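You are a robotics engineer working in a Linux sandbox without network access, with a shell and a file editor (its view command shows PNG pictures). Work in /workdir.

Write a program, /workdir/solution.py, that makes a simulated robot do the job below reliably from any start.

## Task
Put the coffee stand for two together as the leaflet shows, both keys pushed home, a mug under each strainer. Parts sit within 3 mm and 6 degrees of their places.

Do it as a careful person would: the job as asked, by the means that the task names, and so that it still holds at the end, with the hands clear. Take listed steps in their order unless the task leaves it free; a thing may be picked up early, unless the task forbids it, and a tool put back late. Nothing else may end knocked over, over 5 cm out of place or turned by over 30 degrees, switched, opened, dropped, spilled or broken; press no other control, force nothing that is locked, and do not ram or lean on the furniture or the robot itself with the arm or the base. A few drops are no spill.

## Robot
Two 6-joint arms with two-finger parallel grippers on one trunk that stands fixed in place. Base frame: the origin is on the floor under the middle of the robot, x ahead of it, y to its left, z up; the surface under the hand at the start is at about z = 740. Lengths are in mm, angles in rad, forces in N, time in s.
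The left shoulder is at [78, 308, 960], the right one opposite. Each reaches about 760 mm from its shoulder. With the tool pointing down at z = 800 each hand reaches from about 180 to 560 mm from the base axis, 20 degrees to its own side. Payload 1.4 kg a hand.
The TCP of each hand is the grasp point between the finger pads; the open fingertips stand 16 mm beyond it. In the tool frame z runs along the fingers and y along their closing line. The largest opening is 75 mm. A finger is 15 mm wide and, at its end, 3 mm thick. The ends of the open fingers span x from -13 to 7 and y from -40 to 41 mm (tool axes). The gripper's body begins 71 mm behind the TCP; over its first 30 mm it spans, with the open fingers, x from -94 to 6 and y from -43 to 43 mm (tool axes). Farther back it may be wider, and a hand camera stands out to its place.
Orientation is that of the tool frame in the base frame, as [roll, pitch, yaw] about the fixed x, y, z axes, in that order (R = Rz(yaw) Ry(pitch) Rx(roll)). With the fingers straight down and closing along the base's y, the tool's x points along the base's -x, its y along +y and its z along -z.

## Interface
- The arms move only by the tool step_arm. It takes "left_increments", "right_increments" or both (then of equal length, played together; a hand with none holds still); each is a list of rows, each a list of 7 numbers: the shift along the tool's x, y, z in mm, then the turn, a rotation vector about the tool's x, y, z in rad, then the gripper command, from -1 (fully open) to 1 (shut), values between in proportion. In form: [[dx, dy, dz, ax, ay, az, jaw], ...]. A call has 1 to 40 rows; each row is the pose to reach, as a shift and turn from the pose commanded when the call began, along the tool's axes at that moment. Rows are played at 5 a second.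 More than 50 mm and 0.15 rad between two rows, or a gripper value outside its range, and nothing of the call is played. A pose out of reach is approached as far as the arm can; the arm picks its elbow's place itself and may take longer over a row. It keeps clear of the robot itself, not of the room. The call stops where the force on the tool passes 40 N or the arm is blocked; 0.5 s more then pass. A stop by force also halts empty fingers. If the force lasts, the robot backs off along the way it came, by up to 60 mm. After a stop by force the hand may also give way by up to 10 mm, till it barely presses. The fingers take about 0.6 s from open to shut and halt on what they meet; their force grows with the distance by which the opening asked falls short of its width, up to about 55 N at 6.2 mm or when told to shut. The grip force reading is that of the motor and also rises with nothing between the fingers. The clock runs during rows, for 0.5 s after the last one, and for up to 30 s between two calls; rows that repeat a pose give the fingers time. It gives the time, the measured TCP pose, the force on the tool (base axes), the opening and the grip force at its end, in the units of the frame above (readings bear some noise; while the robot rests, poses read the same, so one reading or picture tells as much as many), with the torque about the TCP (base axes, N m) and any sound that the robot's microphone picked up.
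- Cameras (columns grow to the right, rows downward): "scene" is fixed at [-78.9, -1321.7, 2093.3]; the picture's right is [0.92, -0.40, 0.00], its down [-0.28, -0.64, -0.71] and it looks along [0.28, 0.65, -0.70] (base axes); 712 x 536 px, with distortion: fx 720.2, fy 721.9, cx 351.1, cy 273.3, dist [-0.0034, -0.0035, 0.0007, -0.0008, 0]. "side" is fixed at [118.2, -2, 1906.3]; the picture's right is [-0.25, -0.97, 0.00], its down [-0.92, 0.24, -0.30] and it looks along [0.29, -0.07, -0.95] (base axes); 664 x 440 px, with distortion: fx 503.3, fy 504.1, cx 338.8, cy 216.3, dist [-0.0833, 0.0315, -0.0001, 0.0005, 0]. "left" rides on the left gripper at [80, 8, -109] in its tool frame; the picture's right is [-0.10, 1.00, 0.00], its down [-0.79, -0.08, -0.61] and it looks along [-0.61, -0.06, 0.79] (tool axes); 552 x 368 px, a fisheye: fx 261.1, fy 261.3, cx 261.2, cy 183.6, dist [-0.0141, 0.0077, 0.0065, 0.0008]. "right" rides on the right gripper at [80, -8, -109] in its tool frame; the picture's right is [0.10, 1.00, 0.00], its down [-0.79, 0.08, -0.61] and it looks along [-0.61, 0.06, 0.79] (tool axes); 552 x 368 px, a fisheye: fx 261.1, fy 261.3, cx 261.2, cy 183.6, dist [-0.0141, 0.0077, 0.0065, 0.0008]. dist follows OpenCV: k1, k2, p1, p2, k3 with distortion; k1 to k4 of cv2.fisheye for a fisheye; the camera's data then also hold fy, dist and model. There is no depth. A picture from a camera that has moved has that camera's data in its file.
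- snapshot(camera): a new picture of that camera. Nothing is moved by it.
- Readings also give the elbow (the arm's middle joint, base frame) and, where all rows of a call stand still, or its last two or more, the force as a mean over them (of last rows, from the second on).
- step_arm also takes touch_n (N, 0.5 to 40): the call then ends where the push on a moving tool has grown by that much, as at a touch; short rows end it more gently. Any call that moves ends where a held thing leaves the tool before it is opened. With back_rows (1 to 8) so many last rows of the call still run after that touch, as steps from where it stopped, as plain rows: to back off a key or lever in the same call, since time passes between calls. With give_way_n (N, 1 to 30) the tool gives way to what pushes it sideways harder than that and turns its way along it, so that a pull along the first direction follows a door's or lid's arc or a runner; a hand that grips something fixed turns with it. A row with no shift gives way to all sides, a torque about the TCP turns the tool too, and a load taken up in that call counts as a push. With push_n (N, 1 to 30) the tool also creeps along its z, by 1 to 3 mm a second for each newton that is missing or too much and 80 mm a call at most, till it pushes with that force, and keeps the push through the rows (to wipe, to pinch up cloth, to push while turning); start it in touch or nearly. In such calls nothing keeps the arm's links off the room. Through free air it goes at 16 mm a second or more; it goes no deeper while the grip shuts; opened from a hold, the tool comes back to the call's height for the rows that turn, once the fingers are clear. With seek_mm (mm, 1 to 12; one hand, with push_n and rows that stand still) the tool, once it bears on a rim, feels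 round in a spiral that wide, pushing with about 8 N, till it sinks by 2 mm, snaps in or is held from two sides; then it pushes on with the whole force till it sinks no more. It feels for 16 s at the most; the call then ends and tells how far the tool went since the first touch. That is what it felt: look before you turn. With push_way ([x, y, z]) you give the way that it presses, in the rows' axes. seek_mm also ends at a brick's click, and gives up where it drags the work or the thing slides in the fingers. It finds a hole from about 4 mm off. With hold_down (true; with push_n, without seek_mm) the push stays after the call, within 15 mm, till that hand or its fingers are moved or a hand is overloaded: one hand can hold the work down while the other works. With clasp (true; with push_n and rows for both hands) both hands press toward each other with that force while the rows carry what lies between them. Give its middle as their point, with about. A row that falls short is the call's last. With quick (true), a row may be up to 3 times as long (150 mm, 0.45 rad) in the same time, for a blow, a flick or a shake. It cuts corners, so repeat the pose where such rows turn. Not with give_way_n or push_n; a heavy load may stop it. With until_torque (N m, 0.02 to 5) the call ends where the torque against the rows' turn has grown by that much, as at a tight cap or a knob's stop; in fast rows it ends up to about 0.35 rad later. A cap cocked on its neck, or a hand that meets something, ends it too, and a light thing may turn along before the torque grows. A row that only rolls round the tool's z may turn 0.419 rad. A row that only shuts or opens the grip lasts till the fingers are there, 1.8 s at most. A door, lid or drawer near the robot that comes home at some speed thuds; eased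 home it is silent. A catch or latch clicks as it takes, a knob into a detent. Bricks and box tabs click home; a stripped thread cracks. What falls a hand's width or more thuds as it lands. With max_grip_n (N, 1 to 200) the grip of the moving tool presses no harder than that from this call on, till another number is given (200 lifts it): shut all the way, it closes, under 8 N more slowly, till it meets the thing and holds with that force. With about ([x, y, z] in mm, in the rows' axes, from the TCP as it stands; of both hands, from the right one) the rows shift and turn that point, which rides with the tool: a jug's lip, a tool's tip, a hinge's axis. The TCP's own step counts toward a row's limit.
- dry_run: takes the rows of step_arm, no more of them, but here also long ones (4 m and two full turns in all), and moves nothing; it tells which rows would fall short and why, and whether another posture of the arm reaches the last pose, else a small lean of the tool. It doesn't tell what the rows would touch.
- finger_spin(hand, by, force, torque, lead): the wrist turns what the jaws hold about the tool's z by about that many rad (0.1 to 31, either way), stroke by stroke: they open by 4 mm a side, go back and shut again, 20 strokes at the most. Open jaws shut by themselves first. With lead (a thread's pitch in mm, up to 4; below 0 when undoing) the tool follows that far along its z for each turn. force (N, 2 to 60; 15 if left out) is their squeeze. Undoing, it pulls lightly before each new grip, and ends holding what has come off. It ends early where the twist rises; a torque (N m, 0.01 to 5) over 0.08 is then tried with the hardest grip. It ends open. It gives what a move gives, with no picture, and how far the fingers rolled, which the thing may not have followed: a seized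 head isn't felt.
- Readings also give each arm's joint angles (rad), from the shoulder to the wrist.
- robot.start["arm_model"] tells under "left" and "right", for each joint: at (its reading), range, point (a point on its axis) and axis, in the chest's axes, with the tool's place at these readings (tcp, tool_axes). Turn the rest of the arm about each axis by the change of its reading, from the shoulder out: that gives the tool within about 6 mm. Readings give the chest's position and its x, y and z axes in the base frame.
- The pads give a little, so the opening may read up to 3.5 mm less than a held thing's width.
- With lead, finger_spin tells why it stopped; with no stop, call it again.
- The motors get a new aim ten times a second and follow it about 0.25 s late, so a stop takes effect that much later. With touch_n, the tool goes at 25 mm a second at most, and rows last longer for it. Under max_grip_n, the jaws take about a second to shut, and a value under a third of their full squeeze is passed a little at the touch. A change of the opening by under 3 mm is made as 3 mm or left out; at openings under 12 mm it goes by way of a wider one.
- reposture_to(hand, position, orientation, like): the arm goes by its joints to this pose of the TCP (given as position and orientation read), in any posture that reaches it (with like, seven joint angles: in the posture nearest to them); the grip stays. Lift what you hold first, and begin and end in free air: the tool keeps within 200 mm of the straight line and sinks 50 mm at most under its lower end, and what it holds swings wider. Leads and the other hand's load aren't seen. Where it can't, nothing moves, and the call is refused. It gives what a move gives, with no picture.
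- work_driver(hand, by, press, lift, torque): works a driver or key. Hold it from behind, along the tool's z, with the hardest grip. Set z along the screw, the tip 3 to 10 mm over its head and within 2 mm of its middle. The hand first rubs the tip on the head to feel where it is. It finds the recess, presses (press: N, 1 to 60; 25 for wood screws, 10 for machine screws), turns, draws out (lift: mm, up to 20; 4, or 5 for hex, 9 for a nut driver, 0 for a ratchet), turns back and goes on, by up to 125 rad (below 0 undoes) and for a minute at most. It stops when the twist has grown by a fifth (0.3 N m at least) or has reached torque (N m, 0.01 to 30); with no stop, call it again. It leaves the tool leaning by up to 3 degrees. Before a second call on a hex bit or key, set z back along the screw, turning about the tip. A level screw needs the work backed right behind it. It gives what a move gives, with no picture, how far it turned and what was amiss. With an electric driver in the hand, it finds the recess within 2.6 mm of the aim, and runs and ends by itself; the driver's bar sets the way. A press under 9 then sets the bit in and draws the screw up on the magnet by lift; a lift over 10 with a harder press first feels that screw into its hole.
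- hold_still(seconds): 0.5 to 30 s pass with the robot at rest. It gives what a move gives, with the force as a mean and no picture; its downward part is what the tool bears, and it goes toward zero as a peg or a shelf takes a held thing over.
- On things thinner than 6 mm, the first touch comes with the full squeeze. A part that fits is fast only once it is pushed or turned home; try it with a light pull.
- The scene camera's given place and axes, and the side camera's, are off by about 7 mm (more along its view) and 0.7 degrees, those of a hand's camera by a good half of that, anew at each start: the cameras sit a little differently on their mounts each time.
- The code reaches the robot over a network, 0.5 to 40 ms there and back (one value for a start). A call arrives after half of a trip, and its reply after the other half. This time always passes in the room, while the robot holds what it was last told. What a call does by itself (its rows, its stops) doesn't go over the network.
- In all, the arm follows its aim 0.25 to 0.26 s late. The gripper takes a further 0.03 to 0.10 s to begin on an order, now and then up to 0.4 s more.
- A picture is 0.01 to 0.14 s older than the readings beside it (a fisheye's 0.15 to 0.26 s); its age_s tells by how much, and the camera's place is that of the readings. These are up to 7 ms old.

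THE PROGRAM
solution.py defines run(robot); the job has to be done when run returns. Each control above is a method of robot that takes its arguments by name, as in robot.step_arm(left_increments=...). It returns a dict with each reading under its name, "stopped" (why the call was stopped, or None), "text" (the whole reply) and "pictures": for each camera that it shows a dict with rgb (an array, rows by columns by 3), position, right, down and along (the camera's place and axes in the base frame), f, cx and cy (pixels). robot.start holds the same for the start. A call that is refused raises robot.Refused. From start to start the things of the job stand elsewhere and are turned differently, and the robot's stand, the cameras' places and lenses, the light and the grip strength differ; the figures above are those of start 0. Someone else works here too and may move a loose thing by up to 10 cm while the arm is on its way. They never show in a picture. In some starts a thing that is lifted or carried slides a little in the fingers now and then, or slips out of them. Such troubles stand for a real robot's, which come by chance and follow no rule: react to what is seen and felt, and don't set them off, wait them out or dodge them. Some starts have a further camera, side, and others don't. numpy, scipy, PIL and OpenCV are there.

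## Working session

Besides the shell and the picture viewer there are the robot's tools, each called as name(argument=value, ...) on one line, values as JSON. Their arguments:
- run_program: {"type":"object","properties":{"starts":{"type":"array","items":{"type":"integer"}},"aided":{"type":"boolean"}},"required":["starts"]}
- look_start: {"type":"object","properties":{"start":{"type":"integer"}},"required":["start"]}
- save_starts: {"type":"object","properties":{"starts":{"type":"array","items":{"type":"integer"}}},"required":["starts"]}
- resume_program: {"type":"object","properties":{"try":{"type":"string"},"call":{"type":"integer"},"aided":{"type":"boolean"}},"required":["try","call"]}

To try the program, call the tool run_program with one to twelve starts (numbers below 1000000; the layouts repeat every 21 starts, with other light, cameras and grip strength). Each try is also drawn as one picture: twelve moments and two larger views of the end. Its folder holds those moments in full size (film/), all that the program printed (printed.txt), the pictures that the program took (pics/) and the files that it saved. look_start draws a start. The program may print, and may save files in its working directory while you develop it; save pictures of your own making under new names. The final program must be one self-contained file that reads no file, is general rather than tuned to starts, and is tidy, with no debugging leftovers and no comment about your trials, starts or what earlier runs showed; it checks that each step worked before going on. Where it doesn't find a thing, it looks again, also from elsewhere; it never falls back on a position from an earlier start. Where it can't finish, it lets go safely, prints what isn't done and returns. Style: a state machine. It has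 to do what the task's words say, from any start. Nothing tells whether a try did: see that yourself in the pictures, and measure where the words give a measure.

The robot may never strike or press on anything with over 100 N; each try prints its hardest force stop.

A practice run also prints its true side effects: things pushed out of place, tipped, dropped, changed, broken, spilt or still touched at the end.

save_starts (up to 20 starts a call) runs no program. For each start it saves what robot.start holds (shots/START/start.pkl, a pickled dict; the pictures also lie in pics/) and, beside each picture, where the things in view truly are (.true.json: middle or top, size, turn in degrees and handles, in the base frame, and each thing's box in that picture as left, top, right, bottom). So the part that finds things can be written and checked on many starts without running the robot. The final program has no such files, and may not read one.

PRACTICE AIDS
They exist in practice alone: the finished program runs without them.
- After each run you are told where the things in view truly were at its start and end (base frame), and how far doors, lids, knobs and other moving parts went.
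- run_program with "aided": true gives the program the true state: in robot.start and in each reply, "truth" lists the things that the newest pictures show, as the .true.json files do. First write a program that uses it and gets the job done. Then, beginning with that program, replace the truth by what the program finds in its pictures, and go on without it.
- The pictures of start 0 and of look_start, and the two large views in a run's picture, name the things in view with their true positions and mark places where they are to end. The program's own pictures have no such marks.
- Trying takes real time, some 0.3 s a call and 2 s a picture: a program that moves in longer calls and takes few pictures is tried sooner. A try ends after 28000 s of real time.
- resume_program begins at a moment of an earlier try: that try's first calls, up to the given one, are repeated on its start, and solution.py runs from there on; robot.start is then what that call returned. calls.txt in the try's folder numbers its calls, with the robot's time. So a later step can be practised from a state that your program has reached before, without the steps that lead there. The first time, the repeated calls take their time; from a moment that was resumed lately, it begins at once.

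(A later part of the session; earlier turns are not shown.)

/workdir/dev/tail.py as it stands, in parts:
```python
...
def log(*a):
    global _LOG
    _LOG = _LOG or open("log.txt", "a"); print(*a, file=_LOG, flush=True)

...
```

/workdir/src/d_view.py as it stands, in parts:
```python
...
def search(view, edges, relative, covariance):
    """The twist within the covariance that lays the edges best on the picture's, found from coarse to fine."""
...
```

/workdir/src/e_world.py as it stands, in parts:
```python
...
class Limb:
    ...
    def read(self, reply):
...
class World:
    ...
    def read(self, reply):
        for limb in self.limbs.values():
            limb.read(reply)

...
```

run_program(starts=[7,12,14,16,19,1,2,4,8,9,10,13], aided=true)

```text
start 7: the program ran to its end; ended at 1065 s after 852 calls; force stops 0; side effects: duo post0 is still touched; picture: runs/014_start7/film.png
truly, at the start (base frame, mm): stand post middle [509.0, 314.0, 749.0], turned -174.0 degrees; wooden key middle [426.0, 576.0, 750.0], turned -141.0 degrees; drip dish middle [297.0, 18.0, 748.0], turned -111.0 degrees; blue enamel mug middle [574.0, -170.0, 771.0], turned -88.0 degrees; strainer cone middle [412.0, -349.0, 812.0], turned 0.0 degrees; stand post middle [440.0, 406.0, 749.0], turned 177.0 degrees; wooden key middle [330.0, 279.0, 750.0], turned 91.0 degrees; drip dish middle [292.0, -233.0, 748.0], turned 159.0 degrees; blue enamel mug middle [686.0, -210.0, 771.0], turned -47.0 degrees; strainer cone middle [508.0, -349.0, 812.0], turned 0.0 degrees; top board middle [600.0, 100.0, 759.0], turned -90.0 degrees; painted crest middle [530.0, 480.0, 776.0], turned 0.0 degrees
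truly, at the end (base frame, mm): stand post middle [379.0, -3.0, 1076.0], turned 89.0 degrees; wooden key middle [426.0, 576.0, 750.0], turned -141.0 degrees; drip dish middle [441.0, 153.0, 776.0], turned 72.0 degrees; blue enamel mug middle [434.0, 42.0, 803.0], turned -179.0 degrees; strainer cone middle [412.0, -349.0, 812.0], turned 0.0 degrees; stand post middle [445.0, -27.0, 870.0], turned -89.0 degrees; wooden key middle [330.0, 279.0, 750.0], turned 91.0 degrees; drip dish middle [444.0, 42.0, 776.0], turned 42.0 degrees; blue enamel mug middle [428.0, 149.0, 803.0], turned -168.0 degrees; strainer cone middle [508.0, -349.0, 812.0], turned 0.0 degrees; top board middle [600.0, 100.0, 759.0], turned -90.0 degrees; painted crest middle [530.0, 480.0, 776.0], turned 0.0 degrees; stand base middle [443.0, 98.0, 756.0], turned -89.0 degrees
Trouble: the mug doesn't show well in the fingers
Trouble: the mug doesn't show well in the fingers
Trouble: the mug doesn't show well in the fingers
Trouble: the post doesn't go into its seat
Trouble: the post doesn't go into its seat
Trouble: the post doesn't go into its seat
Trouble: the post doesn't go into its seat
Trouble: the post doesn't go into its seat
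Trouble: the post doesn't go into its seat
Trouble: the post doesn't go into its seat
Trouble: row 2 steps farther than a row can; nothing moved
Trouble: row 2 steps farther than a row can; nothing moved
Trouble: row 2 steps farther than a row can; nothing moved
Trouble: row 2 steps farther than a row can; nothing moved
Trouble: row 2 steps farther than a row can; nothing moved
Trouble: row 2 steps farther than a row can; nothing moved
Trouble: row 2 steps farther than a row can; nothing moved
Not done: post, board, key, key, crest, strainer, strainer

start 12: the program ran to its end; ended at 1050 s after 785 calls; force stops 0; side effects: none; picture: runs/014_start12/film.png
truly, at the start (base frame, mm): stand post middle [500.0, 224.0, 749.0], turned -179.0 degrees; wooden key middle [279.0, 328.0, 750.0], turned -104.0 degrees; drip dish middle [437.0, -261.0, 748.0], turned -174.0 degrees; blue enamel mug middle [720.0, -273.0, 771.0], turned -55.0 degrees; strainer cone middle [412.0, -449.0, 812.0], turned 0.0 degrees; stand post middle [504.0, 316.0, 749.0], turned 180.0 degrees; wooden key middle [649.0, 254.0, 750.0], turned 96.0 degrees; drip dish middle [289.0, -165.0, 748.0], turned -32.0 degrees; blue enamel mug middle [588.0, -260.0, 771.0], turned 97.0 degrees; strainer cone middle [508.0, -449.0, 812.0], turned 0.0 degrees; top board middle [600.0, 0.0, 759.0], turned -90.0 degrees; painted crest middle [530.0, 380.0, 776.0], turned 0.0 degrees; stand base middle [445.0, 0.0, 756.0], turned -90.0 degrees
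truly, at the end (base frame, mm): stand post middle [500.0, 224.0, 749.0], turned -179.0 degrees; wooden key middle [279.0, 328.0, 750.0], turned -104.0 degrees; drip dish middle [444.0, 56.0, 776.0], turned 142.0 degrees; strainer cone middle [412.0, -449.0, 812.0], turned 0.0 degrees; stand post middle [504.0, 316.0, 749.0], turned 180.0 degrees; wooden key middle [649.0, 254.0, 750.0], turned 96.0 degrees; drip dish middle [444.0, -56.0, 776.0], turned 43.0 degrees; blue enamel mug middle [434.0, 57.0, 803.0], turned -178.0 degrees; strainer cone middle [508.0, -449.0, 812.0], turned 0.0 degrees; top board middle [600.0, 0.0, 759.0], turned -90.0 degrees; painted crest middle [530.0, 380.0, 776.0], turned 0.0 degrees; stand base middle [445.0, 0.0, 756.0], turned -90.0 degrees
Trouble: the right arm was stopped
Trouble: the mug sits badly
Trouble: the mug sits badly
Trouble: the mug isn't where it was
Not found: mug
Not done: mug, post, post, board, key, key, crest, strainer, strainer

start 14: the program ran to its end; ended at 1936 s after 1655 calls; force stops 0; side effects: none; picture: runs/014_start14/film.png
truly, at the start (base frame, mm): stand post middle [525.0, 208.0, 749.0], turned 179.0 degrees; wooden key middle [659.0, 315.0, 750.0], turned -179.0 degrees; drip dish middle [244.0, -129.0, 748.0], turned -85.0 degrees; blue enamel mug middle [358.0, -283.0, 771.0], turned 87.0 degrees; strainer cone middle [412.0, -449.0, 812.0], turned 0.0 degrees; stand post middle [469.0, 288.0, 749.0], turned 178.0 degrees; wooden key middle [256.0, 301.0, 750.0], turned 24.0 degrees; drip dish middle [556.0, -230.0, 748.0], turned -173.0 degrees; blue enamel mug middle [652.0, -342.0, 771.0], turned -44.0 degrees; strainer cone middle [508.0, -449.0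, 812.0], turned 0.0 degrees; top board middle [600.0, 0.0, 759.0], turned -90.0 degrees; painted crest middle [530.0, 380.0, 776.0], turned 0.0 degrees; stand base middle [445.0, 0.0, 756.0], turned -90.0 degrees
truly, at the end (base frame, mm): stand post middle [445.0, -125.0, 870.0], turned 90.0 degrees; wooden key middle [544.0, -271.0, 750.0], turned -57.0 degrees; drip dish middle [447.0, -57.0, 776.0], turned -35.0 degrees; blue enamel mug middle [438.0, -58.0, 803.0], turned -179.0 degrees; strainer cone middle [412.0, -449.0, 812.0], turned 0.0 degrees; stand post middle [445.0, 125.0, 870.0], turned -90.0 degrees; wooden key middle [445.0, 133.0, 972.0], turned -87.0 degrees; drip dish middle [446.0, 55.0, 776.0], turned -126.0 degrees; blue enamel mug middle [438.0, 56.0, 803.0], turned 176.0 degrees; strainer cone middle [508.0, -449.0, 812.0], turned 0.0 degrees; top board middle [445.0, -1.0, 955.0], turned -90.0 degrees; painted crest middle [530.0, 380.0, 776.0], turned 0.0 degrees; stand base middle [445.0, 0.0, 756.0], turned -90.0 degrees
Trouble: the right arm was stopped
Trouble: the mug sits badly
Trouble: the mug isn't where it was
Trouble: the mug sits badly
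Trouble: the mug sits badly
Trouble: the mug sits badly
Trouble: the mug sits badly
Trouble: the post isn't where it was
Trouble: the key doesn't go into its seat
Trouble: the key isn't where it was
Trouble: the key isn't where it was
Trouble: the key isn't where it was
Trouble: the key isn't where it was
Trouble: the key isn't where it was
Trouble: the key isn't where it was
Trouble: the key isn't where it was
Trouble: the key isn't where it was
Trouble: the key isn't where it was
Trouble: the key isn't where it was
Trouble: the key isn't where it was
Trouble: the key isn't where it was
Trouble: the key isn't where it was
Not done: key, crest, strainer, strainer

start 16: the program ran to its end; ended at 828 s after 591 calls; force stops 0; side effects: none; picture: runs/014_start16/film.png
truly, at the start (base frame, mm): stand post middle [501.0, 123.0, 749.0], turned 179.0 degrees; wooden key middle [253.0, -23.0, 750.0], turned 32.0 degrees; drip dish middle [300.0, -378.0, 748.0], turned -12.0 degrees; blue enamel mug middle [416.0, -327.0, 771.0], turned 169.0 degrees; strainer cone middle [412.0, -549.0, 812.0], turned 0.0 degrees; stand post middle [520.0, 207.0, 749.0], turned 180.0 degrees; wooden key middle [665.0, 144.0, 750.0], turned -11.0 degrees; drip dish middle [517.0, -321.0, 748.0], turned -90.0 degrees; blue enamel mug middle [294.0, -248.0, 771.0], turned -163.0 degrees; strainer cone middle [508.0, -549.0, 812.0], turned 0.0 degrees; top board middle [614.0, -320.0, 754.0], turned 88.0 degrees; painted crest middle [530.0, 280.0, 776.0], turned 0.0 degrees; stand base middle [445.0, -100.0, 756.0], turned -90.0 degrees
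truly, at the end (base frame, mm): stand post middle [501.0, 123.0, 749.0], turned 179.0 degrees; wooden key middle [253.0, -23.0, 750.0], turned 32.0 degrees; drip dish middle [444.0, -157.0, 776.0], turned 93.0 degrees; blue enamel mug middle [433.0, -158.0, 803.0], turned -175.0 degrees; strainer cone middle [412.0, -549.0, 812.0], turned 0.0 degrees; stand post middle [520.0, 207.0, 749.0], turned 180.0 degrees; wooden key middle [665.0, 144.0, 750.0], turned -11.0 degrees; drip dish middle [445.0, -43.0, 776.0], turned 18.0 degrees; blue enamel mug middle [434.0, -43.0, 803.0], turned 174.0 degrees; strainer cone middle [508.0, -549.0, 812.0], turned 0.0 degrees; top board middle [614.0, -320.0, 754.0], turned 88.0 degrees; painted crest middle [530.0, 280.0, 776.0], turned 0.0 degrees
Trouble: the mug isn't where it was
Trouble: the mug sits badly
Not found: mug
Not done: mug, post, post, board, key, key, crest, strainer, strainer

start 19: the program ran to its end; ended at 326 s after 154 calls; force stops 0; side effects: none; picture: runs/014_start19/film.png
truly, at the start (base frame, mm): stand post middle [508.0, 206.0, 749.0], turned -178.0 degrees; wooden key middle [317.0, 249.0, 750.0], turned 17.0 degrees; drip dish middle [653.0, -430.0, 748.0], turned -137.0 degrees; blue enamel mug middle [358.0, -231.0, 771.0], turned -131.0 degrees; strainer cone middle [412.0, -449.0, 812.0], turned 0.0 degrees; stand post middle [555.0, 323.0, 749.0], turned -178.0 degrees; wooden key middle [355.0, 392.0, 750.0], turned 163.0 degrees; drip dish middle [678.0, -230.0, 748.0], turned 119.0 degrees; blue enamel mug middle [484.0, -223.0, 771.0], turned 17.0 degrees; strainer cone middle [508.0, -449.0, 812.0], turned 0.0 degrees; top board middle [600.0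, 0.0, 759.0], turned -90.0 degrees; painted crest middle [530.0, 380.0, 776.0], turned 0.0 degrees; stand base middle [445.0, 0.0, 756.0], turned -90.0 degrees
truly, at the end (base frame, mm): stand post middle [508.0, 206.0, 749.0], turned -178.0 degrees; wooden key middle [317.0, 249.0, 750.0], turned 17.0 degrees; drip dish middle [653.0, -430.0, 748.0], turned -137.0 degrees; blue enamel mug middle [358.0, -231.0, 771.0], turned -131.0 degrees; strainer cone middle [412.0, -449.0, 812.0], turned 0.0 degrees; stand post middle [555.0, 323.0, 749.0], turned -178.0 degrees; wooden key middle [355.0, 392.0, 750.0], turned 163.0 degrees; drip dish middle [678.0, -230.0, 748.0], turned 119.0 degrees; blue enamel mug middle [484.0, -223.0, 771.0], turned 17.0 degrees; strainer cone middle [508.0, -449.0, 812.0], turned 0.0 degrees; top board middle [600.0, 0.0, 759.0], turned -90.0 degrees; painted crest middle [530.0, 380.0, 776.0], turned 0.0 degrees
Not found: strainer, strainer
Not done: dish, dish, mug, mug, post, post, board, key, key, crest, strainer, strainer

start 1: the program ran to its end; ended at 1823 s after 1550 calls; force stops 0; side effects: duo key0 is still touched; picture: runs/014_start1/film.png
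truly, at the start (base frame, mm): stand post middle [519.0, 263.0, 749.0], turned -179.0 degrees; wooden key middle [488.0, 538.0, 750.0], turned 64.0 degrees; drip dish middle [325.0, -220.0, 748.0], turned 137.0 degrees; blue enamel mug middle [644.0, -220.0, 771.0], turned -149.0 degrees; strainer cone middle [412.0, -399.0, 812.0], turned 0.0 degrees; stand post middle [542.0, 349.0, 749.0], turned -172.0 degrees; wooden key middle [283.0, 318.0, 750.0], turned -36.0 degrees; drip dish middle [484.0, -170.0, 748.0], turned -81.0 degrees; blue enamel mug middle [516.0, -258.0, 771.0], turned 4.0 degrees; strainer cone middle [508.0, -399.0, 812.0], turned 0.0 degrees; top board middle [623.0, 55.0, 759.0], turned 93.0 degrees; painted crest middle [530.0, 430.0, 776.0], turned 0.0 degrees
truly, at the end (base frame, mm): stand post middle [445.0, 174.0, 870.0], turned -90.0 degrees; wooden key middle [251.0, -192.0, 775.0], turned -86.0 degrees; drip dish middle [445.0, -5.0, 776.0], turned 10.0 degrees; blue enamel mug middle [436.0, 107.0, 803.0], turned -177.0 degrees; strainer cone middle [412.0, -399.0, 812.0], turned 0.0 degrees; stand post middle [445.0, -75.0, 870.0], turned 90.0 degrees; wooden key middle [446.0, 174.0, 972.0], turned -90.0 degrees; drip dish middle [444.0, 107.0, 776.0], turned 15.0 degrees; blue enamel mug middle [435.0, 38.0, 809.0], turned -163.0 degrees; strainer cone middle [508.0, -399.0, 812.0], turned 0.0 degrees; top board middle [445.0, 50.0, 955.0], turned -90.0 degrees; painted crest middle [530.0, 430.0, 776.0], turned 0.0 degrees; stand base middle [445.0, 50.0, 756.0], turned -90.0 degrees
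Trouble: the mug sits badly
Trouble: the mug sits badly
Trouble: the mug doesn't go into its seat
Trouble: the mug sits badly
Trouble: the mug sits badly
Trouble: the mug sits badly
Trouble: the post doesn't go into its seat
Trouble: the post doesn't go into its seat
Trouble: the left arm was stopped
Trouble: the key doesn't go into its seat
Trouble: the left arm has no free way
Trouble: no way on with the key
Trouble: no way on with the key
Trouble: no way on with the key
Trouble: no way on with the key
Trouble: no way on with the key
Trouble: no way on with the key
Trouble: no way on with the key
Trouble: no way on with the key
Trouble: no way on with the key
Trouble: no way on with the key
Trouble: no way on with the key
Trouble: no way on with the key
Trouble: no way on with the key
Not done: key, crest, strainer, strainer

start 2: the program ran to its end; ended at 1511 s after 1162 calls; force stops 0; side effects: duo post1 is still touched; picture: runs/014_start2/film.png
truly, at the start (base frame, mm): stand post middle [436.0, 216.0, 749.0], turned -178.0 degrees; wooden key middle [454.0, 353.0, 750.0], turned -141.0 degrees; drip dish middle [325.0, -103.0, 748.0], turned 62.0 degrees; blue enamel mug middle [333.0, -265.0, 771.0], turned -178.0 degrees; strainer cone middle [462.0, -449.0, 812.0], turned 0.0 degrees; stand post middle [613.0, 305.0, 749.0], turned 173.0 degrees; wooden key middle [562.0, 443.0, 750.0], turned 16.0 degrees; drip dish middle [534.0, -300.0, 748.0], turned -22.0 degrees; blue enamel mug middle [324.0, -392.0, 771.0], turned -151.0 degrees; strainer cone middle [558.0, -449.0, 812.0], turned 0.0 degrees; top board middle [650.0, 0.0, 759.0], turned -90.0 degrees; painted crest middle [580.0, 380.0, 776.0], turned 0.0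 degrees; stand base middle [495.0, 0.0, 756.0], turned -90.0 degrees
truly, at the end (base frame, mm): stand post middle [495.0, 125.0, 870.0], turned -90.0 degrees; wooden key middle [454.0, 353.0, 750.0], turned -141.0 degrees; drip dish middle [493.0, -56.0, 776.0], turned 78.0 degrees; blue enamel mug middle [484.0, -56.0, 803.0], turned -176.0 degrees; strainer cone middle [462.0, -449.0, 812.0], turned 0.0 degrees; stand post middle [507.0, -133.0, 891.0], turned 90.0 degrees; wooden key middle [562.0, 443.0, 750.0], turned 16.0 degrees; drip dish middle [494.0, 56.0, 776.0], turned 162.0 degrees; blue enamel mug middle [485.0, 57.0, 803.0], turned -174.0 degrees; strainer cone middle [558.0, -449.0, 812.0], turned 0.0 degrees; top board middle [650.0, 0.0, 759.0], turned -90.0 degrees; painted crest middle [580.0, 380.0, 776.0], turned 0.0 degrees; stand base middle [495.0, 0.0, 756.0], turned -90.0 degrees; leaflet middle [865.0, 54.0, 873.0], turned -89.0 degrees
Trouble: the mug sits badly
Trouble: the mug sits badly
Trouble: the post doesn't go into its seat
Trouble: the post doesn't go into its seat
Trouble: the post doesn't go into its seat
Trouble: the post doesn't go into its seat
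Trouble: the post doesn't go into its seat
Trouble: the post doesn't go into its seat
Trouble: the post doesn't show well in the fingers
Trouble: no way on with the post
Trouble: no way on with the post
Trouble: no way on with the post
Trouble: the post doesn't go into its seat
Trouble: the left arm was stopped
Trouble: the post doesn't go into its seat
Trouble: the post doesn't go into its seat
Not done: post, board, key, key, crest, strainer, strainer

start 4: the program ran to its end; ended at 1097 s after 960 calls; force stops 0; side effects: none; picture: runs/014_start4/film.png
truly, at the start (base frame, mm): stand post middle [512.0, -49.0, 749.0], turned -180.0 degrees; wooden key middle [628.0, 72.0, 750.0], turned -145.0 degrees; drip dish middle [447.0, -522.0, 748.0], turned -96.0 degrees; blue enamel mug middle [646.0, -517.0, 771.0], turned -130.0 degrees; strainer cone middle [412.0, -699.0, 812.0], turned 0.0 degrees; stand post middle [441.0, 74.0, 749.0], turned 177.0 degrees; wooden key middle [477.0, 179.0, 750.0], turned 179.0 degrees; drip dish middle [194.0, -470.0, 748.0], turned 10.0 degrees; blue enamel mug middle [276.0, -329.0, 771.0], turned -8.0 degrees; strainer cone middle [508.0, -699.0, 812.0], turned 0.0 degrees; top board middle [597.0, -250.0, 759.0], turned -90.0 degrees; painted crest middle [530.0, 130.0, 776.0], turned 0.0 degrees; stand base middle [445.0, -250.0, 756.0], turned -90.0 degrees
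truly, at the end (base frame, mm): stand post middle [445.0, -375.0, 870.0], turned -90.0 degrees; wooden key middle [201.0, -497.0, 750.0], turned -111.0 degrees; drip dish middle [446.0, -194.0, 776.0], turned -34.0 degrees; blue enamel mug middle [434.0, -306.0, 803.0], turned 179.0 degrees; strainer cone middle [412.0, -699.0, 812.0], turned 0.0 degrees; stand post middle [445.0, -125.0, 870.0], turned -90.0 degrees; wooden key middle [445.0, -124.0, 972.0], turned -90.0 degrees; drip dish middle [446.0, -307.0, 776.0], turned 42.0 degrees; blue enamel mug middle [436.0, -192.0, 803.0], turned 169.0 degrees; strainer cone middle [508.0, -699.0, 812.0], turned 0.0 degrees; top board middle [445.0, -250.0, 955.0], turned -90.0 degrees; painted crest middle [530.0, 130.0, 776.0], turned 0.0 degrees; stand base middle [445.0, -250.0, 756.0], turned -90.0 degrees
Trouble: the mug sits badly
Trouble: the left arm was stopped
Trouble: the key doesn't go into its seat
Trouble: the key isn't where it was
Trouble: the key isn't where it was
Trouble: the key isn't where it was
Trouble: the key isn't where it was
Trouble: the key isn't where it was
Trouble: the key isn't where it was
Trouble: the key isn't where it was
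Trouble: the key isn't where it was
Trouble: the key isn't where it was
Trouble: the key isn't where it was
Trouble: the key isn't where it was
Trouble: the key isn't where it was
Trouble: the key isn't where it was
Trouble: the key isn't where it was
Not done: key, crest, strainer, strainer

start 8: the program ran to its end; ended at 510 s after 419 calls; force stops 0; side effects: duo post1 is still touched; picture: runs/014_start8/film.png
truly, at the start (base frame, mm): stand post middle [447.0, -25.0, 749.0], turned -180.0 degrees; wooden key middle [293.0, 59.0, 750.0], turned -128.0 degrees; drip dish middle [271.0, -410.0, 748.0], turned -4.0 degrees; blue enamel mug middle [275.0, -290.0, 771.0], turned -5.0 degrees; strainer cone middle [412.0, -699.0, 812.0], turned 0.0 degrees; stand post middle [463.0, 50.0, 749.0], turned 177.0 degrees; wooden key middle [332.0, 180.0, 750.0], turned 109.0 degrees; drip dish middle [605.0, -554.0, 748.0], turned 92.0 degrees; blue enamel mug middle [314.0, -556.0, 771.0], turned -49.0 degrees; strainer cone middle [508.0, -699.0, 812.0], turned 0.0 degrees; top board middle [600.0, -250.0, 759.0], turned -90.0 degrees; painted crest middle [530.0, 130.0, 776.0], turned 0.0 degrees; stand base middle [445.0, -250.0, 756.0], turned -90.0 degrees
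truly, at the end (base frame, mm): stand post middle [447.0, -25.0, 749.0], turned -180.0 degrees; wooden key middle [293.0, 59.0, 750.0], turned -128.0 degrees; drip dish middle [444.0, -306.0, 776.0], turned -20.0 degrees; blue enamel mug middle [433.0, -193.0, 803.0], turned 179.0 degrees; strainer cone middle [412.0, -699.0, 812.0], turned 0.0 degrees; stand post middle [446.0, -123.0, 905.0], turned -90.0 degrees; wooden key middle [332.0, 180.0, 750.0], turned 109.0 degrees; drip dish middle [446.0, -194.0, 776.0], turned 138.0 degrees; blue enamel mug middle [430.0, -305.0, 803.0], turned 179.0 degrees; strainer cone middle [508.0, -699.0, 812.0], turned 0.0 degrees; top board middle [600.0, -250.0, 759.0], turned -90.0 degrees; painted crest middle [530.0, 130.0, 776.0], turned 0.0 degrees; stand base middle [445.0, -250.0, 756.0], turned -90.0 degrees; leaflet middle [779.0, -163.0, 873.0], turned -90.0 degrees
Trouble: the mug doesn't go into its seat
Trouble: the post doesn't show well in the fingers
Trouble: the post doesn't show well in the fingers
Trouble: the post doesn't show well in the fingers
Trouble: the post doesn't show well in the fingers
Trouble: the post doesn't show well in the fingers
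Trouble: the post doesn't show well in the fingers
Trouble: the post doesn't show well in the fingers
Trouble: the post doesn't show well in the fingers
Trouble: the post doesn't show well in the fingers
Trouble: the post doesn't show well in the fingers
Trouble: the post doesn't show well in the fingers
Trouble: the post doesn't show well in the fingers
Trouble: the post doesn't show well in the fingers
Trouble: the post doesn't show well in the fingers
Not done: post, post, board, key, key, crest, strainer, strainer

start 9: the program ran to its end; ended at 323 s after 150 calls; force stops 0; side effects: none; picture: runs/014_start9/film.png
truly, at the start (base frame, mm): stand post middle [437.0, 268.0, 749.0], turned 179.0 degrees; wooden key middle [296.0, 336.0, 750.0], turned 120.0 degrees; drip dish middle [296.0, 34.0, 748.0], turned -34.0 degrees; blue enamel mug middle [662.0, -270.0, 771.0], turned 51.0 degrees; strainer cone middle [412.0, -399.0, 812.0], turned 0.0 degrees; stand post middle [469.0, 360.0, 749.0], turned -179.0 degrees; wooden key middle [390.0, 437.0, 750.0], turned 83.0 degrees; drip dish middle [228.0, -172.0, 748.0], turned -104.0 degrees; blue enamel mug middle [544.0, -229.0, 771.0], turned -83.0 degrees; strainer cone middle [508.0, -399.0, 812.0], turned 0.0 degrees; top board middle [616.0, 58.0, 759.0], turned 78.0 degrees; painted crest middle [530.0, 430.0, 776.0], turned 0.0 degrees; stand base middle [445.0, 50.0, 756.0], turned -90.0 degrees
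truly, at the end (base frame, mm): stand post middle [437.0, 268.0, 749.0], turned 179.0 degrees; wooden key middle [296.0, 336.0, 750.0], turned 120.0 degrees; drip dish middle [296.0, 34.0, 748.0], turned -34.0 degrees; blue enamel mug middle [662.0, -270.0, 771.0], turned 51.0 degrees; strainer cone middle [412.0, -399.0, 812.0], turned 0.0 degrees; stand post middle [469.0, 360.0, 749.0], turned -179.0 degrees; wooden key middle [390.0, 437.0, 750.0], turned 83.0 degrees; drip dish middle [228.0, -172.0, 748.0], turned -104.0 degrees; blue enamel mug middle [544.0, -229.0, 771.0], turned -83.0 degrees; strainer cone middle [508.0, -399.0, 812.0], turned 0.0 degrees; top board middle [616.0, 58.0, 759.0], turned 78.0 degrees; painted crest middle [530.0, 430.0, 776.0], turned 0.0 degrees; stand base middle [445.0, 50.0, 756.0], turned -90.0 degrees
Not found: dish, strainer, strainer
Not done: dish, dish, mug, mug, post, post, board, key, key, crest, strainer, strainer

start 10: the program ran to its end; ended at 997 s after 891 calls; force stops 0; side effects: duo key0 is still touched; duo post1 is still touched; picture: runs/014_start10/film.png
truly, at the start (base frame, mm): stand post middle [468.0, 169.0, 749.0], turned -175.0 degrees; wooden key middle [444.0, 372.0, 750.0], turned 65.0 degrees; drip dish middle [613.0, -288.0, 748.0], turned -31.0 degrees; blue enamel mug middle [256.0, -382.0, 771.0], turned -157.0 degrees; strainer cone middle [462.0, -499.0, 812.0], turned 0.0 degrees; stand post middle [574.0, 264.0, 749.0], turned 174.0 degrees; wooden key middle [355.0, 262.0, 750.0], turned 172.0 degrees; drip dish middle [706.0, -454.0, 748.0], turned -64.0 degrees; blue enamel mug middle [430.0, -314.0, 771.0], turned 156.0 degrees; strainer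 cone middle [558.0, -499.0, 812.0], turned 0.0 degrees; top board middle [650.0, -50.0, 759.0], turned -90.0 degrees; painted crest middle [580.0, 330.0, 776.0], turned 0.0 degrees; stand base middle [495.0, -50.0, 756.0], turned -90.0 degrees
truly, at the end (base frame, mm): stand post middle [495.0, 79.0, 870.0], turned -90.0 degrees; wooden key middle [492.0, -169.0, 973.0], turned 90.0 degrees; drip dish middle [494.0, -105.0, 776.0], turned -16.0 degrees; blue enamel mug middle [482.0, -108.0, 804.0], turned -177.0 degrees; strainer cone middle [462.0, -499.0, 812.0], turned 0.0 degrees; stand post middle [493.0, -171.0, 871.0], turned 90.0 degrees; wooden key middle [494.0, 84.0, 973.0], turned -89.0 degrees; drip dish middle [495.0, 5.0, 776.0], turned 1.0 degrees; blue enamel mug middle [483.0, 5.0, 803.0], turned -175.0 degrees; strainer cone middle [558.0, -499.0, 812.0], turned 0.0 degrees; top board middle [494.0, -43.0, 956.0], turned -90.0 degrees; painted crest middle [580.0, 330.0, 776.0], turned 0.0 degrees; stand base middle [495.0, -50.0, 756.0], turned -90.0 degrees; leaflet middle [891.0, -135.0, 873.0], turned -103.0 degrees
Trouble: the board doesn't go into its seat
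Trouble: the key doesn't show well in the fingers
Trouble: the key doesn't show well in the fingers
Trouble: the key doesn't show well in the fingers
Trouble: the key doesn't show well in the fingers
Trouble: the key doesn't show well in the fingers
Trouble: the key doesn't show well in the fingers
Trouble: the key doesn't show well in the fingers
Trouble: the key doesn't show well in the fingers
Trouble: the key doesn't show well in the fingers
Trouble: the key doesn't show well in the fingers
Trouble: the key doesn't show well in the fingers
Trouble: the key doesn't show well in the fingers
Trouble: the key doesn't show well in the fingers
Trouble: the key doesn't show well in the fingers
Not done: key, crest, strainer, strainer

start 13: the program ran to its end; ended at 1353 s after 1195 calls; force stops 0; side effects: duo key0 is still touched; picture: runs/014_start13/film.png
truly, at the start (base frame, mm): stand post middle [520.0, 103.0, 749.0], turned 177.0 degrees; wooden key middle [349.0, 289.0, 750.0], turned -76.0 degrees; drip dish middle [283.0, -405.0, 748.0], turned 64.0 degrees; blue enamel mug middle [313.0, -264.0, 771.0], turned -97.0 degrees; strainer cone middle [412.0, -549.0, 812.0], turned 0.0 degrees; stand post middle [514.0, 203.0, 749.0], turned 169.0 degrees; wooden key middle [513.0, 350.0, 750.0], turned -6.0 degrees; drip dish middle [676.0, -344.0, 748.0], turned 145.0 degrees; blue enamel mug middle [424.0, -327.0, 771.0], turned -159.0 degrees; strainer cone middle [508.0, -549.0, 812.0], turned 0.0 degrees; top board middle [642.0, -103.0, 759.0], turned -90.0 degrees; painted crest middle [530.0, 280.0, 776.0], turned 0.0 degrees; stand base middle [445.0, -100.0, 756.0], turned -90.0 degrees
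truly, at the end (base frame, mm): stand post middle [444.0, -264.0, 870.0], turned -90.0 degrees; wooden key middle [445.0, 64.0, 976.0], turned -91.0 degrees; drip dish middle [443.0, -195.0, 776.0], turned -54.0 degrees; blue enamel mug middle [432.0, -83.0, 803.0], turned 178.0 degrees; strainer cone middle [412.0, -549.0, 812.0], turned 0.0 degrees; stand post middle [443.0, -14.0, 870.0], turned -90.0 degrees; wooden key middle [513.0, 350.0, 750.0], turned -6.0 degrees; drip dish middle [442.0, -82.0, 776.0], turned -147.0 degrees; blue enamel mug middle [430.0, -195.0, 803.0], turned -177.0 degrees; strainer cone middle [508.0, -549.0, 812.0], turned 0.0 degrees; top board middle [444.0, -139.0, 955.0], turned -90.0 degrees; painted crest middle [530.0, 280.0, 776.0], turned 0.0 degrees; stand base middle [444.0, -139.0, 756.0], turned -90.0 degrees; leaflet middle [844.0, -5.0, 873.0], turned -85.0 degrees
Trouble: the mug doesn't go into its seat
Trouble: the mug sits badly
Trouble: the mug sits badly
Trouble: the mug sits badly
Trouble: the post doesn't go into its seat
Trouble: the post doesn't go into its seat
Trouble: the post doesn't go into its seat
Trouble: the key doesn't go into its seat
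Trouble: no way on with the key
Trouble: no way on with the key
Trouble: no way on with the key
Trouble: no way on with the key
Trouble: no way on with the key
Trouble: no way on with the key
Trouble: no way on with the key
Trouble: no way on with the key
Trouble: no way on with the key
Trouble: no way on with the key
Trouble: no way on with the key
Trouble: no way on with the key
Trouble: no way on with the key
Not done: key, key, crest, strainer, strainer
```

```bash
cd /workdir
for s in 7 12 14 1 2 4; do tail -1 runs/014_start$s/log.txt; done
cat > dev/lg.sh <<'E'
#!/bin/bash
# lg.sh run_start from to [all]
d=$(ls -d /workdir/runs/$(printf %03d ${1%_*})_start${1#*_}); awk -v a=$2 -v b=$3 -v all=$4 '{ if (match($0,/#[0-9]+/)) n=substr($0,RSTART+1,RLENGTH-1)+0; if (n>=a && n<=b && (all || $0 !~ /^  #/)) print }' $d/log.txt | sed -E 's/ +/ /g; s/\[ /[/g; s/ \]/]/g' | cut -c1-${W:-200}
E
chmod +x dev/lg.sh; grep -n "STATE.*mug\|TROUBLE" runs/014_start7/log.txt | head -30; python3 - <<'E'
import re,glob,numpy as np,collections
d=collections.defaultdict(list)
for f in glob.glob('/workdir/runs/014_*/log.txt'):
    L=open(f).read().splitlines()
    for i,l in enumerate(L):
        if l.startswith('STATE'): st=l.split()[4]
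        m=re.search(r'est-truth \[(.*?)\]',l)
        if m: k=L[i-1].split();d[k[0],st,k[1]].append(list(map(float,m.group(1).split())))
for k in sorted(d):
    a=np.array(d[k]);print(k,len(a),'med',np.median(a,0).round(1),'p50',np.percentile(abs(a),50,0).round(1),'p90',np.percentile(abs(a),90,0).round(1))
E
```

```text
END real=1362
END real=1109
END real=2028
END real=2060
END real=1900
END real=1269
227:STATE #172 t=236 real=322 fetch mug
253:STATE #195 t=264 real=342 carry mug
259:STATE #197 t=264 real=345 bring mug
268:STATE #203 t=273 real=356 insert mug
319:STATE #247 t=307 real=404 release mug
327:STATE #254 t=313 real=408 check mug
339:STATE #261 t=326 real=420 choose mug
346:STATE #264 t=333 real=427 fetch mug
365:STATE #280 t=351 real=441 carry mug
371:STATE #282 t=351 real=444 set_down mug
378:TROUBLE the mug doesn't show well in the fingers
379:STATE #286 t=360 real=455 recover mug
380:STATE #286 t=360 real=455 carry mug
386:STATE #288 t=361 real=459 set_down mug
392:TROUBLE the mug doesn't show well in the fingers
393:STATE #291 t=365 real=465 recover mug
394:STATE #291 t=365 real=465 carry mug
399:TROUBLE the mug doesn't show well in the fingers
400:STATE #293 t=366 real=467 recover mug
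401:STATE #293 t=366 real=467 carry mug
407:STATE #295 t=368 real=472 set_down mug
439:STATE #321 t=390 real=497 fetch mug
463:STATE #342 t=417 real=517 carry mug
469:STATE #344 t=418 real=520 bring mug
478:STATE #350 t=428 real=533 insert mug
533:STATE #398 t=465 real=587 release mug
541:STATE #405 t=472 real=592 check mug
563:STATE #418 t=494 real=611 choose mug
796:TROUBLE the post doesn't go into its seat
851:TROUBLE the post doesn't go into its seat
('board', 'bring', 'held') 12 med [-0.3 -0.4  1. ] p50 [0.4 0.5 1. ] p90 [1.2 1.  1.4]
('board', 'carry', 'held') 7 med [0.6 0.  0.1] p50 [0.6 0.4 0.6] p90 [1.3 1.7 1.1]
('board', 'check', 'fitted') 5 med [-0.6 -0.3  0.6] p50 [0.7 0.3 0.6] p90 [0.9 0.6 0.9]
('board', 'choose', 'fitted') 5 med [0.  0.2 0. ] p50 [0.4 0.2 0.1] p90 [0.7 0.4 0.2]
('board', 'fetch', 'loose') 5 med [-0.1  0.1 -0.4] p50 [0.6 0.2 0.4] p90 [0.7 0.4 0.6]
('board', 'hand_over', 'held') 2 med [ 0.3 -0.8  0.4] p50 [0.3 0.8 0.4] p90 [0.4 0.9 0.5]
('board', 'insert', 'held') 6 med [-0.  -0.1  0.2] p50 [0.4 0.3 0.2] p90 [0.9 0.7 0.8]
('dish', 'bring', 'held') 20 med [0.3 0.2 1.2] p50 [0.6 0.4 1.2] p90 [1.3 1.1 2.1]
('dish', 'carry', 'held') 30 med [ 0.8 -0.3  1. ] p50 [1.  0.7 1.1] p90 [1.9 1.6 2.2]
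('dish', 'check', 'fitted') 40 med [ 0.4 -0.2  1. ] p50 [0.4 0.4 1. ] p90 [0.9 0.8 2.3]
('dish', 'choose', 'fitted') 20 med [ 0.4 -0.2  0.6] p50 [0.4 0.3 0.6] p90 [0.6 0.6 1.1]
('dish', 'choose', 'loose') 4 med [ 1.4 -0.8 -0. ] p50 [1.4 0.8 0.4] p90 [2.  1.5 0.6]
('dish', 'fetch', 'loose') 30 med [ 0.6 -0.4 -0. ] p50 [0.6 0.6 0.4] p90 [1.1 1.3 1. ]
('dish', 'insert', 'held') 42 med [0.7 0.2 1.4] p50 [0.8 0.8 1.4] p90 [1.6 1.4 2.6]
('dish', 'locate', 'loose') 2 med [ 1.2 -0.8  0.4] p50 [1.2 0.8 0.4] p90 [2.  1.4 0.6]
('dish', 'set_down', 'held') 8 med [ 0.6 -1.1  1.3] p50 [0.8 1.1 1.3] p90 [1.8 1.4 2.4]
('dish', 'set_down', 'loose') 8 med [ 0.4 -0.6  0.4] p50 [1.  0.6 0.6] p90 [1.8 1.4 1.1]
('key', 'bring', 'held') 22 med [ 0.  -0.2  0.2] p50 [0.8 0.3 0.8] p90 [1.7 1.1 2.4]
('key', 'carry', 'held') 58 med [ 0.4 -1.4  1.8] p50 [1.9 1.6 2. ] p90 [38.1  2.4  6.5]
('key', 'check', 'fitted') 4 med [ 0.2 -0.8 -0. ] p50 [0.4 0.8 0.2] p90 [1.  1.1 0.3]
('key', 'choose', 'fitted') 4 med [ 2.  -0.8  0. ] p50 [2.  0.8 0. ] p90 [2. 1. 0.]
('key', 'drive', 'fitted') 34 med [254.   0.   0.] p50 [254.   0.   0.] p90 [261.    0.3   0.5]
('key', 'fetch', 'loose') 16 med [-0.5 -1.5 -0.2] p50 [0.8 1.5 0.2] p90 [2.7 2.6 0.6]
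('key', 'insert', 'held') 10 med [0.2 0.  0.3] p50 [1.3 0.2 0.4] p90 [10.4  1.4  1.3]
('key', 'set_down', 'held') 7 med [ 1.2 -1.2 -1.9] p50 [2.7 1.2 2.1] p90 [4.1 2.6 3.3]
('key', 'set_down', 'loose') 7 med [-0.3 -1.5 -0.2] p50 [0.7 1.5 0.2] p90 [3.  3.  0.6]
('mug', 'bring', 'held') 40 med [0.1 1.3 0.4] p50 [0.9 1.3 0.7] p90 [2.2 2.6 1.4]
('mug', 'carry', 'held') 46 med [0.2 1.2 0.8] p50 [1.1 1.3 1. ] p90 [2.5 2.4 2.4]
('mug', 'check', 'fitted') 118 med [-0.4  0.4  0.2] p50 [0.8 1.3 0.8] p90 [2.6 3.4 1.5]
('mug', 'choose', 'fitted') 18 med [0.  0.2 0.2] p50 [0.4 0.8 0.8] p90 [1.6 1.6 1.1]
('mug', 'choose', 'loose') 40 med [-0.2  0.1  0.4] p50 [0.5 0.6 0.8] p90 [2.4 2.4 1.4]
('mug', 'fetch', 'loose') 42 med [ 0.4 -0.1  0.6] p50 [0.6 0.5 0.8] p90 [2.1 1.7 1.4]
('mug', 'insert', 'held') 101 med [-0.3  1.3  0.8] p50 [1.2 1.9 0.9] p90 [2.8 3.5 2. ]
('mug', 'locate', 'loose') 23 med [0.  0.1 0.3] p50 [0.4 0.7 0.9] p90 [1.2 3.2 1.9]
('mug', 'set_down', 'held') 5 med [-2.6 -1.   3. ] p50 [2.6 1.  3. ] p90 [3.2 3.3 3.8]
('mug', 'set_down', 'loose') 3 med [-2.8 -2.  -0.7] p50 [4.1 2.  0.7] p90 [627.6 133.7  26.7]
('post', 'bring', 'held') 71 med [0.3 0.1 0.7] p50 [1.2 0.6 0.9] p90 [ 3.8  4.3 19.6]
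('post', 'carry', 'held') 69 med [ 0.3 -0.2 -0.2] p50 [2.  0.9 1.7] p90 [ 3.8  5.7 16.3]
('post', 'check', 'fitted') 14 med [0.7 0.2 0.8] p50 [1.2 0.4 0.8] p90 [2.4 1.6 1.6]
('post', 'choose', 'fitted') 12 med [0.1 0.1 0. ] p50 [0.2 0.1 0. ] p90 [0.4 0.2 0.1]
('post', 'choose', 'loose') 2 med [-1.4 -0.9 -0.6] p50 [1.4 0.9 0.6] p90 [1.4 0.9 0.7]
('post', 'fetch', 'loose') 24 med [-0.6 -0.4 -0.6] p50 [0.8 0.6 0.6] p90 [2.8 2.4 0.8]
('post', 'hand_over', 'held') 6 med [-0.4 -0.5  0.6] p50 [1.6 1.  0.6] p90 [ 4.7 13.8 10.3]
('post', 'insert', 'held') 14 med [0.6 0.1 0.5] p50 [1.8 0.4 1. ] p90 [2.7 0.8 3.8]
('post', 'locate', 'loose') 1 med [-1.4 -0.9 -0.8] p50 [1.4 0.9 0.8] p90 [1.4 0.9 0.8]
('post', 'set_down', 'held') 8 med [ 0.4 -0.5 -1.8] p50 [1.7 0.6 2.2] p90 [8.4 3.3 4.1]
('post', 'set_down', 'loose') 8 med [ 0.8 -1.  -0.4] p50 [2.2 1.3 0.4] p90 [7.5 4.7 1. ]
```

```bash
cd /workdir; dev/lg.sh 14_7 280 418
```

```text
STATE #280 t=351 real=441 carry mug
LOOK #282 right 2.1s lea:0.77/189 mug:0.62/140 | 
 mug held in base [302.2 232.5 22.4 0.5 0.3 47.] sd [0.73 0.96 0.79 0.41 0.6 2.29] off grasp [0.7 0.2 -1.4 1.6 0.7 0.6]
 TRUTH [309. 239. 52.] yaw 42.0 tilt 0 est-truth [1.1 1.6 1.4] base [445.0, 100.0] -90.0
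PLAN mug 1.1s right w55 tcp[-2.2 -1. 49.] z[0.72 0.38 -0.58] > stop [243.3 -38.9 740.] cost 5.0
STATE #282 t=351 real=444 set_down mug
LOOK #286 right 2.3s bas:0.58/167 mug:0.41/175 mug:0.59/80 dis:0.75/39 pos:0.68/37 cre:0.88/28 dis:0.76/25 key:0.70/19 | 
 mug held in base [145.3 -201.1 24.4 -2.1 0.2 165.1] sd [4.75 3.02 3.05 2.98 4.54 3.04] off grasp [0.7 0.2 -1.3 1.6 0.6 0.6]
 TRUTH [137. -197. 54.] yaw 160.0 tilt 2 est-truth [-3.3 -1. 1.1] base [445.0, 100.0] -90.0
TROUBLE the mug doesn't show well in the fingers
STATE #286 t=360 real=455 recover mug
STATE #286 t=360 real=455 carry mug
LOOK #288 right 2.3s bas:0.60/163 mug:0.53/176 mug:0.62/81 dis:0.80/36 pos:0.68/36 cre:0.90/28 dis:0.74/25 key:0.64/19 key:0.85/12 | 
 mug held in base [141.8 -200.9 25.9 10.5 3.1 164.4] sd [0.71 0.51 0.5 0.28 0.28 3.03] off grasp [-0.4 0.2 2.4 0.4 9.5 1.5]
 TRUTH [137. -197. 54.] yaw 160.0 tilt 2 est-truth [-1.8 -0.3 3.9] base [445.0, 100.0] -90.0
PLAN mug 1.1s right w55 tcp[1.1 0.9 47.7] z[0.62 0.35 -0.7] > stop [269.3 167. 740.] cost 7.0
STATE #288 t=361 real=459 set_down mug
LOOK #291 right 1.9s bas:0.58/206 mug:0.45/139 dis:0.64/100 pos:0.71/92 pos:0.79/69 lea:0.38/65 cre:0.81/35 boa:0.86/36 key:0.84/22 | 
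 mug held in base [-62.3 -177.1 25.8 -1.1 0.4 143.1] sd [4.64 2.97 3.04 2.99 4.5 3.63] off grasp [-0.4 0.2 2.5 0.4 9.5 1.5]
 TRUTH [-69. -170. 53.] yaw 138.0 tilt 10 est-truth [-2.6 -0.1 3.6] base [445.0, 100.0] -90.0
TROUBLE the mug doesn't show well in the fingers
STATE #291 t=365 real=465 recover mug
STATE #291 t=365 real=465 carry mug
LOOK #293 right 2.4s bas:0.61/203 mug:0.44/146 dis:0.65/100 pos:0.72/90 pos:0.79/68 lea:0.37/65 cre:0.79/35 boa:0.84/35 key:0.84/21 | 
 mug held in base [-62.2 -177. 25.8 -1. 0.4 143.2] sd [6.52 4.17 4.26 4.22 6.35 4.15] off grasp [-0.4 0.2 2.5 0.4 9.5 1.5]
 TRUTH [-69. -170. 53.] yaw 138.0 tilt 10 est-truth [-2.5 -0. 3.6] base [445.0, 100.0] -90.0
TROUBLE the mug doesn't show well in the fingers
STATE #293 t=366 real=467 recover mug
STATE #293 t=366 real=467 carry mug
LOOK #295 right 2.6s bas:0.60/206 mug:0.55/174 dis:0.65/100 pos:0.73/89 pos:0.80/69 lea:0.38/65 boa:0.86/35 cre:0.79/35 key:0.85/21 | 
 mug held in base [-62.1 -176.5 25.7 -1.3 -0.1 143.2] sd [0.67 0.43 0.38 0.28 0.28 3.73] off grasp [-0.3 0.5 2.2 0.2 9.2 1.7]
 TRUTH [-69. -170. 53.] yaw 138.0 tilt 10 est-truth [-2.6 0.3 3.5] base [445.0, 100.0] -90.0
PLAN mug 1.7s right w55 tcp[0.7 0.9 47.7] z[0.62 0.36 -0.7] > stop [310.7 -36.5 740.] cost 10.9
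STATE #295 t=368 real=472 set_down mug
LOOK #298 right 1.9s bas:0.60/257 mug:0.53/176 boa:0.79/160 mug:0.64/77 dis:0.76/55 lea:0.61/52 dis:0.76/20 | 
 mug held in base [138.2 -138.9 24. -0.3 0.4 141.2] sd [0.66 0.5 0.4 0.28 0.27 2.58] off grasp [-0.3 0.1 2.6 1.4 9.6 3.1]
 TRUTH [132. -132. 51.] yaw 135.0 tilt 10 est-truth [-2.6 0.3 4.] base [445.0, 100.0] -90.0
LOOK #321 right 1.6s bas:0.53/277 boa:0.79/237 mug:0.64/205 pos:0.71/82 lea:0.79/61 dis:0.79/55 mug:0.73/39 dis:0.67/32 cre:0.79/26 key:0.71/17 key:0.83/18 | mug~5
 mug loose in base [139.4 -129.8 -0.7 -0. -0.5 147.9] sd [0.68 0.49 0.36 0.25 0.24 2.7]
 TRUTH [134. -123. 31.] yaw 136.0 tilt 0 est-truth [-4.1 -1. -0.7] base [445.0, 100.0] -90.0
PLAN mug 0.3s left w55 tcp[1.3 0.3 49.2] z[-0.48 -0.13 -0.87] > seat [443.8 156.3 772.7] cost 1.6
STATE #321 t=390 real=497 fetch mug
LOOK #328 left 1.7s mug:0.46/247 mug:0.57/175 bas:0.70/107 str:0.63/40 dis:0.61/22 str:0.36/12 | 
 mug loose in base [140.4 -129.7 -0.3 -0. -0.9 146.1] sd [0.42 0.35 0.27 0.2 0.2 0.35]
 TRUTH [134. -123. 31.] yaw 136.0 tilt 0 est-truth [-3.1 -0.7 -0.3] base [445.0, 100.0] -90.0
STATE #342 t=417 real=517 carry mug
LOOK #344 left 2.2s mug:0.47/311 bas:0.70/130 str:0.43/30 str:0.57/21 | 
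 mug held in base [140.4 -133.5 23.8 -0.8 0.4 137.6] sd [0.57 0.54 0.52 0.27 0.26 0.29] off grasp [3.5 -1.1 1.6 -4.8 1. -7.]
 TRUTH [132. -125. 53.] yaw 136.0 tilt 0 est-truth [-0.1 -0.6 1.6] base [445.0, 100.0] -90.0
PLAN mug 0.1s left w55 tcp[3.2 2. 46.1] z[-0.44 -0.2 -0.87] > seat [443.3 156. 772.6] cost 0.8
STATE #344 t=418 real=520 bring mug
LOOK #350 left 2.2s mug:0.55/315 bas:0.71/282 mug:0.52/276 boa:0.67/190 pos:0.59/185 pos:0.57/140 dis:0.72/123 dis:0.59/75 lea:0.56/75 cre:0.78/45 key:0.67/39 key:0.68/23 | 
 mug held in base [-54.8 0.5 61.8 -0. -0.8 -92.8] sd [0.43 0.3 0.31 0.24 0.22 0.26] off grasp [4.2 0.1 0.9 -6.4 0.4 -9.4]
 TRUTH [-56. -12. 92.] yaw -92.0 tilt 1 est-truth [0.4 1.6 0.9] base [445.0, 100.0] -90.0
STATE #350 t=428 real=533 insert mug
LOOK #366 left 2.2s bas:0.67/313 mug:0.48/274 mug:0.47/271 pos:0.60/195 boa:0.65/146 dis:0.69/109 pos:0.67/106 dis:0.48/85 lea:0.53/79 cre:0.75/46 key:0.69/44 key:0.69/39 | 
 mug held in base [-54.3 0.8 32.5 -0.5 0.1 -90.1] sd [0.56 0.31 0.31 0.25 0.26 0.28] off grasp [3.4 0.7 1.6 -5.7 0.1 -9.7]
 TRUTH [-55. -11. 63.] yaw -89.0 tilt 0 est-truth [0.9 0.7 0.6] base [445.0, 100.0] -90.0
LOOK #382 left 2.4s bas:0.70/318 mug:0.48/277 mug:0.49/262 pos:0.62/193 boa:0.64/154 pos:0.67/110 dis:0.66/109 dis:0.59/84 lea:0.51/81 cre:0.75/50 key:0.73/40 key:0.72/39 | 
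 mug held in base [-56.5 2.7 31.9 -0.2 -0. -90.7] sd [0.58 0.31 0.3 0.25 0.26 0.29] off grasp [4.1 0.4 0.3 -6. -0.6 -10.3]
 TRUTH [-57. -11. 63.] yaw -89.0 tilt 0 est-truth [0.4 2.6 -0.1] base [445.0, 100.0] -90.0
LOOK #398 left 2.4s bas:0.64/317 mug:0.51/278 mug:0.48/262 pos:0.59/191 boa:0.64/151 dis:0.64/103 pos:0.67/108 dis:0.61/84 lea:0.47/83 cre:0.77/47 key:0.70/43 key:0.68/39 | 
 mug held in base [-56.3 3. 31.5 -0.1 -0.9 -91.1] sd [0.57 0.31 0.3 0.25 0.26 0.28] off grasp [5.5 -0. -0.9 -6.7 -1.9 -10.7]
 TRUTH [-56. -11. 63.] yaw -89.0 tilt 0 est-truth [-0.8 3.1 -0.4] base [445.0, 100.0] -90.0
STATE #398 t=465 real=587 release mug
STATE #405 t=472 real=592 check mug
LOOK #407 left 2.1s bas:0.71/316 boa:0.63/250 mug:0.55/240 mug:0.53/223 pos:0.62/184 lea:0.57/170 pos:0.58/135 dis:0.66/97 dis:0.64/92 key:0.61/48 cre:0.78/42 key:0.70/35 | 
 mug fitted in base [-58.7 3.1 31.1 1.4 2.3 -91.8] sd [0.82 0.44 0.5 0.32 0.38 0.4]
 TRUTH [-58. -12. 63.] yaw -87.0 tilt 0 est-truth [-0.8 2.6 -1.4] base [445.0, 100.0] -90.0
LOOK #412 left 1.8s boa:0.57/298 bas:0.70/218 mug:0.54/191 mug:0.62/127 dis:0.62/82 dis:0.65/71 key:0.67/63 str:0.66/21 | 
 mug fitted in base [-58.1 1.2 32. 1.3 1.9 -91.5] sd [0.38 0.32 0.26 0.26 0.27 0.33]
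 TRUTH [-58. -12. 63.] yaw -87.0 tilt 0 est-truth [-0.2 0.9 -0.5] base [445.0, 100.0] -90.0
LOOK #415 left 1.7s bas:0.41/242 mug:0.51/202 lea:0.50/194 mug:0.49/179 boa:0.64/171 dis:0.69/81 dis:0.62/65 | 
 mug fitted in base [-58. 0.9 31.8 1.2 1.6 -91.] sd [0.34 0.25 0.23 0.21 0.22 0.25]
 TRUTH [-58. -12. 63.] yaw -87.0 tilt 0 est-truth [-0.1 0.7 -0.5] base [445.0, 100.0] -90.0
LOOK #418 left 1.6s boa:0.57/302 bas:0.70/212 mug:0.62/192 mug:0.60/128 dis:0.65/88 dis:0.67/68 key:0.66/63 str:0.62/17 | 
 mug fitted in base [-57.9 0.5 31.9 1.1 1.3 -90.8] sd [0.27 0.24 0.2 0.19 0.19 0.23]
 TRUTH [-58. -12. 63.] yaw -87.0 tilt 0 est-truth [-0. 0.4 -0.4] base [445.0, 100.0] -90.0
STATE #418 t=494 real=611 choose mug
```

```bash
cd /workdir; python3 - <<'E'
import cv2,numpy as np
d='/workdir/runs/014_start7/ov/'
ims=[cv2.imread(d+f'{n:04d}.jpg')[250:650,300:800] for n in (286,298,344,398,407,412)]
cv2.imwrite('tmp/a.png',np.vstack([np.hstack(ims[:3]),np.hstack(ims[3:])]))
E
```

```text
(no output)
```

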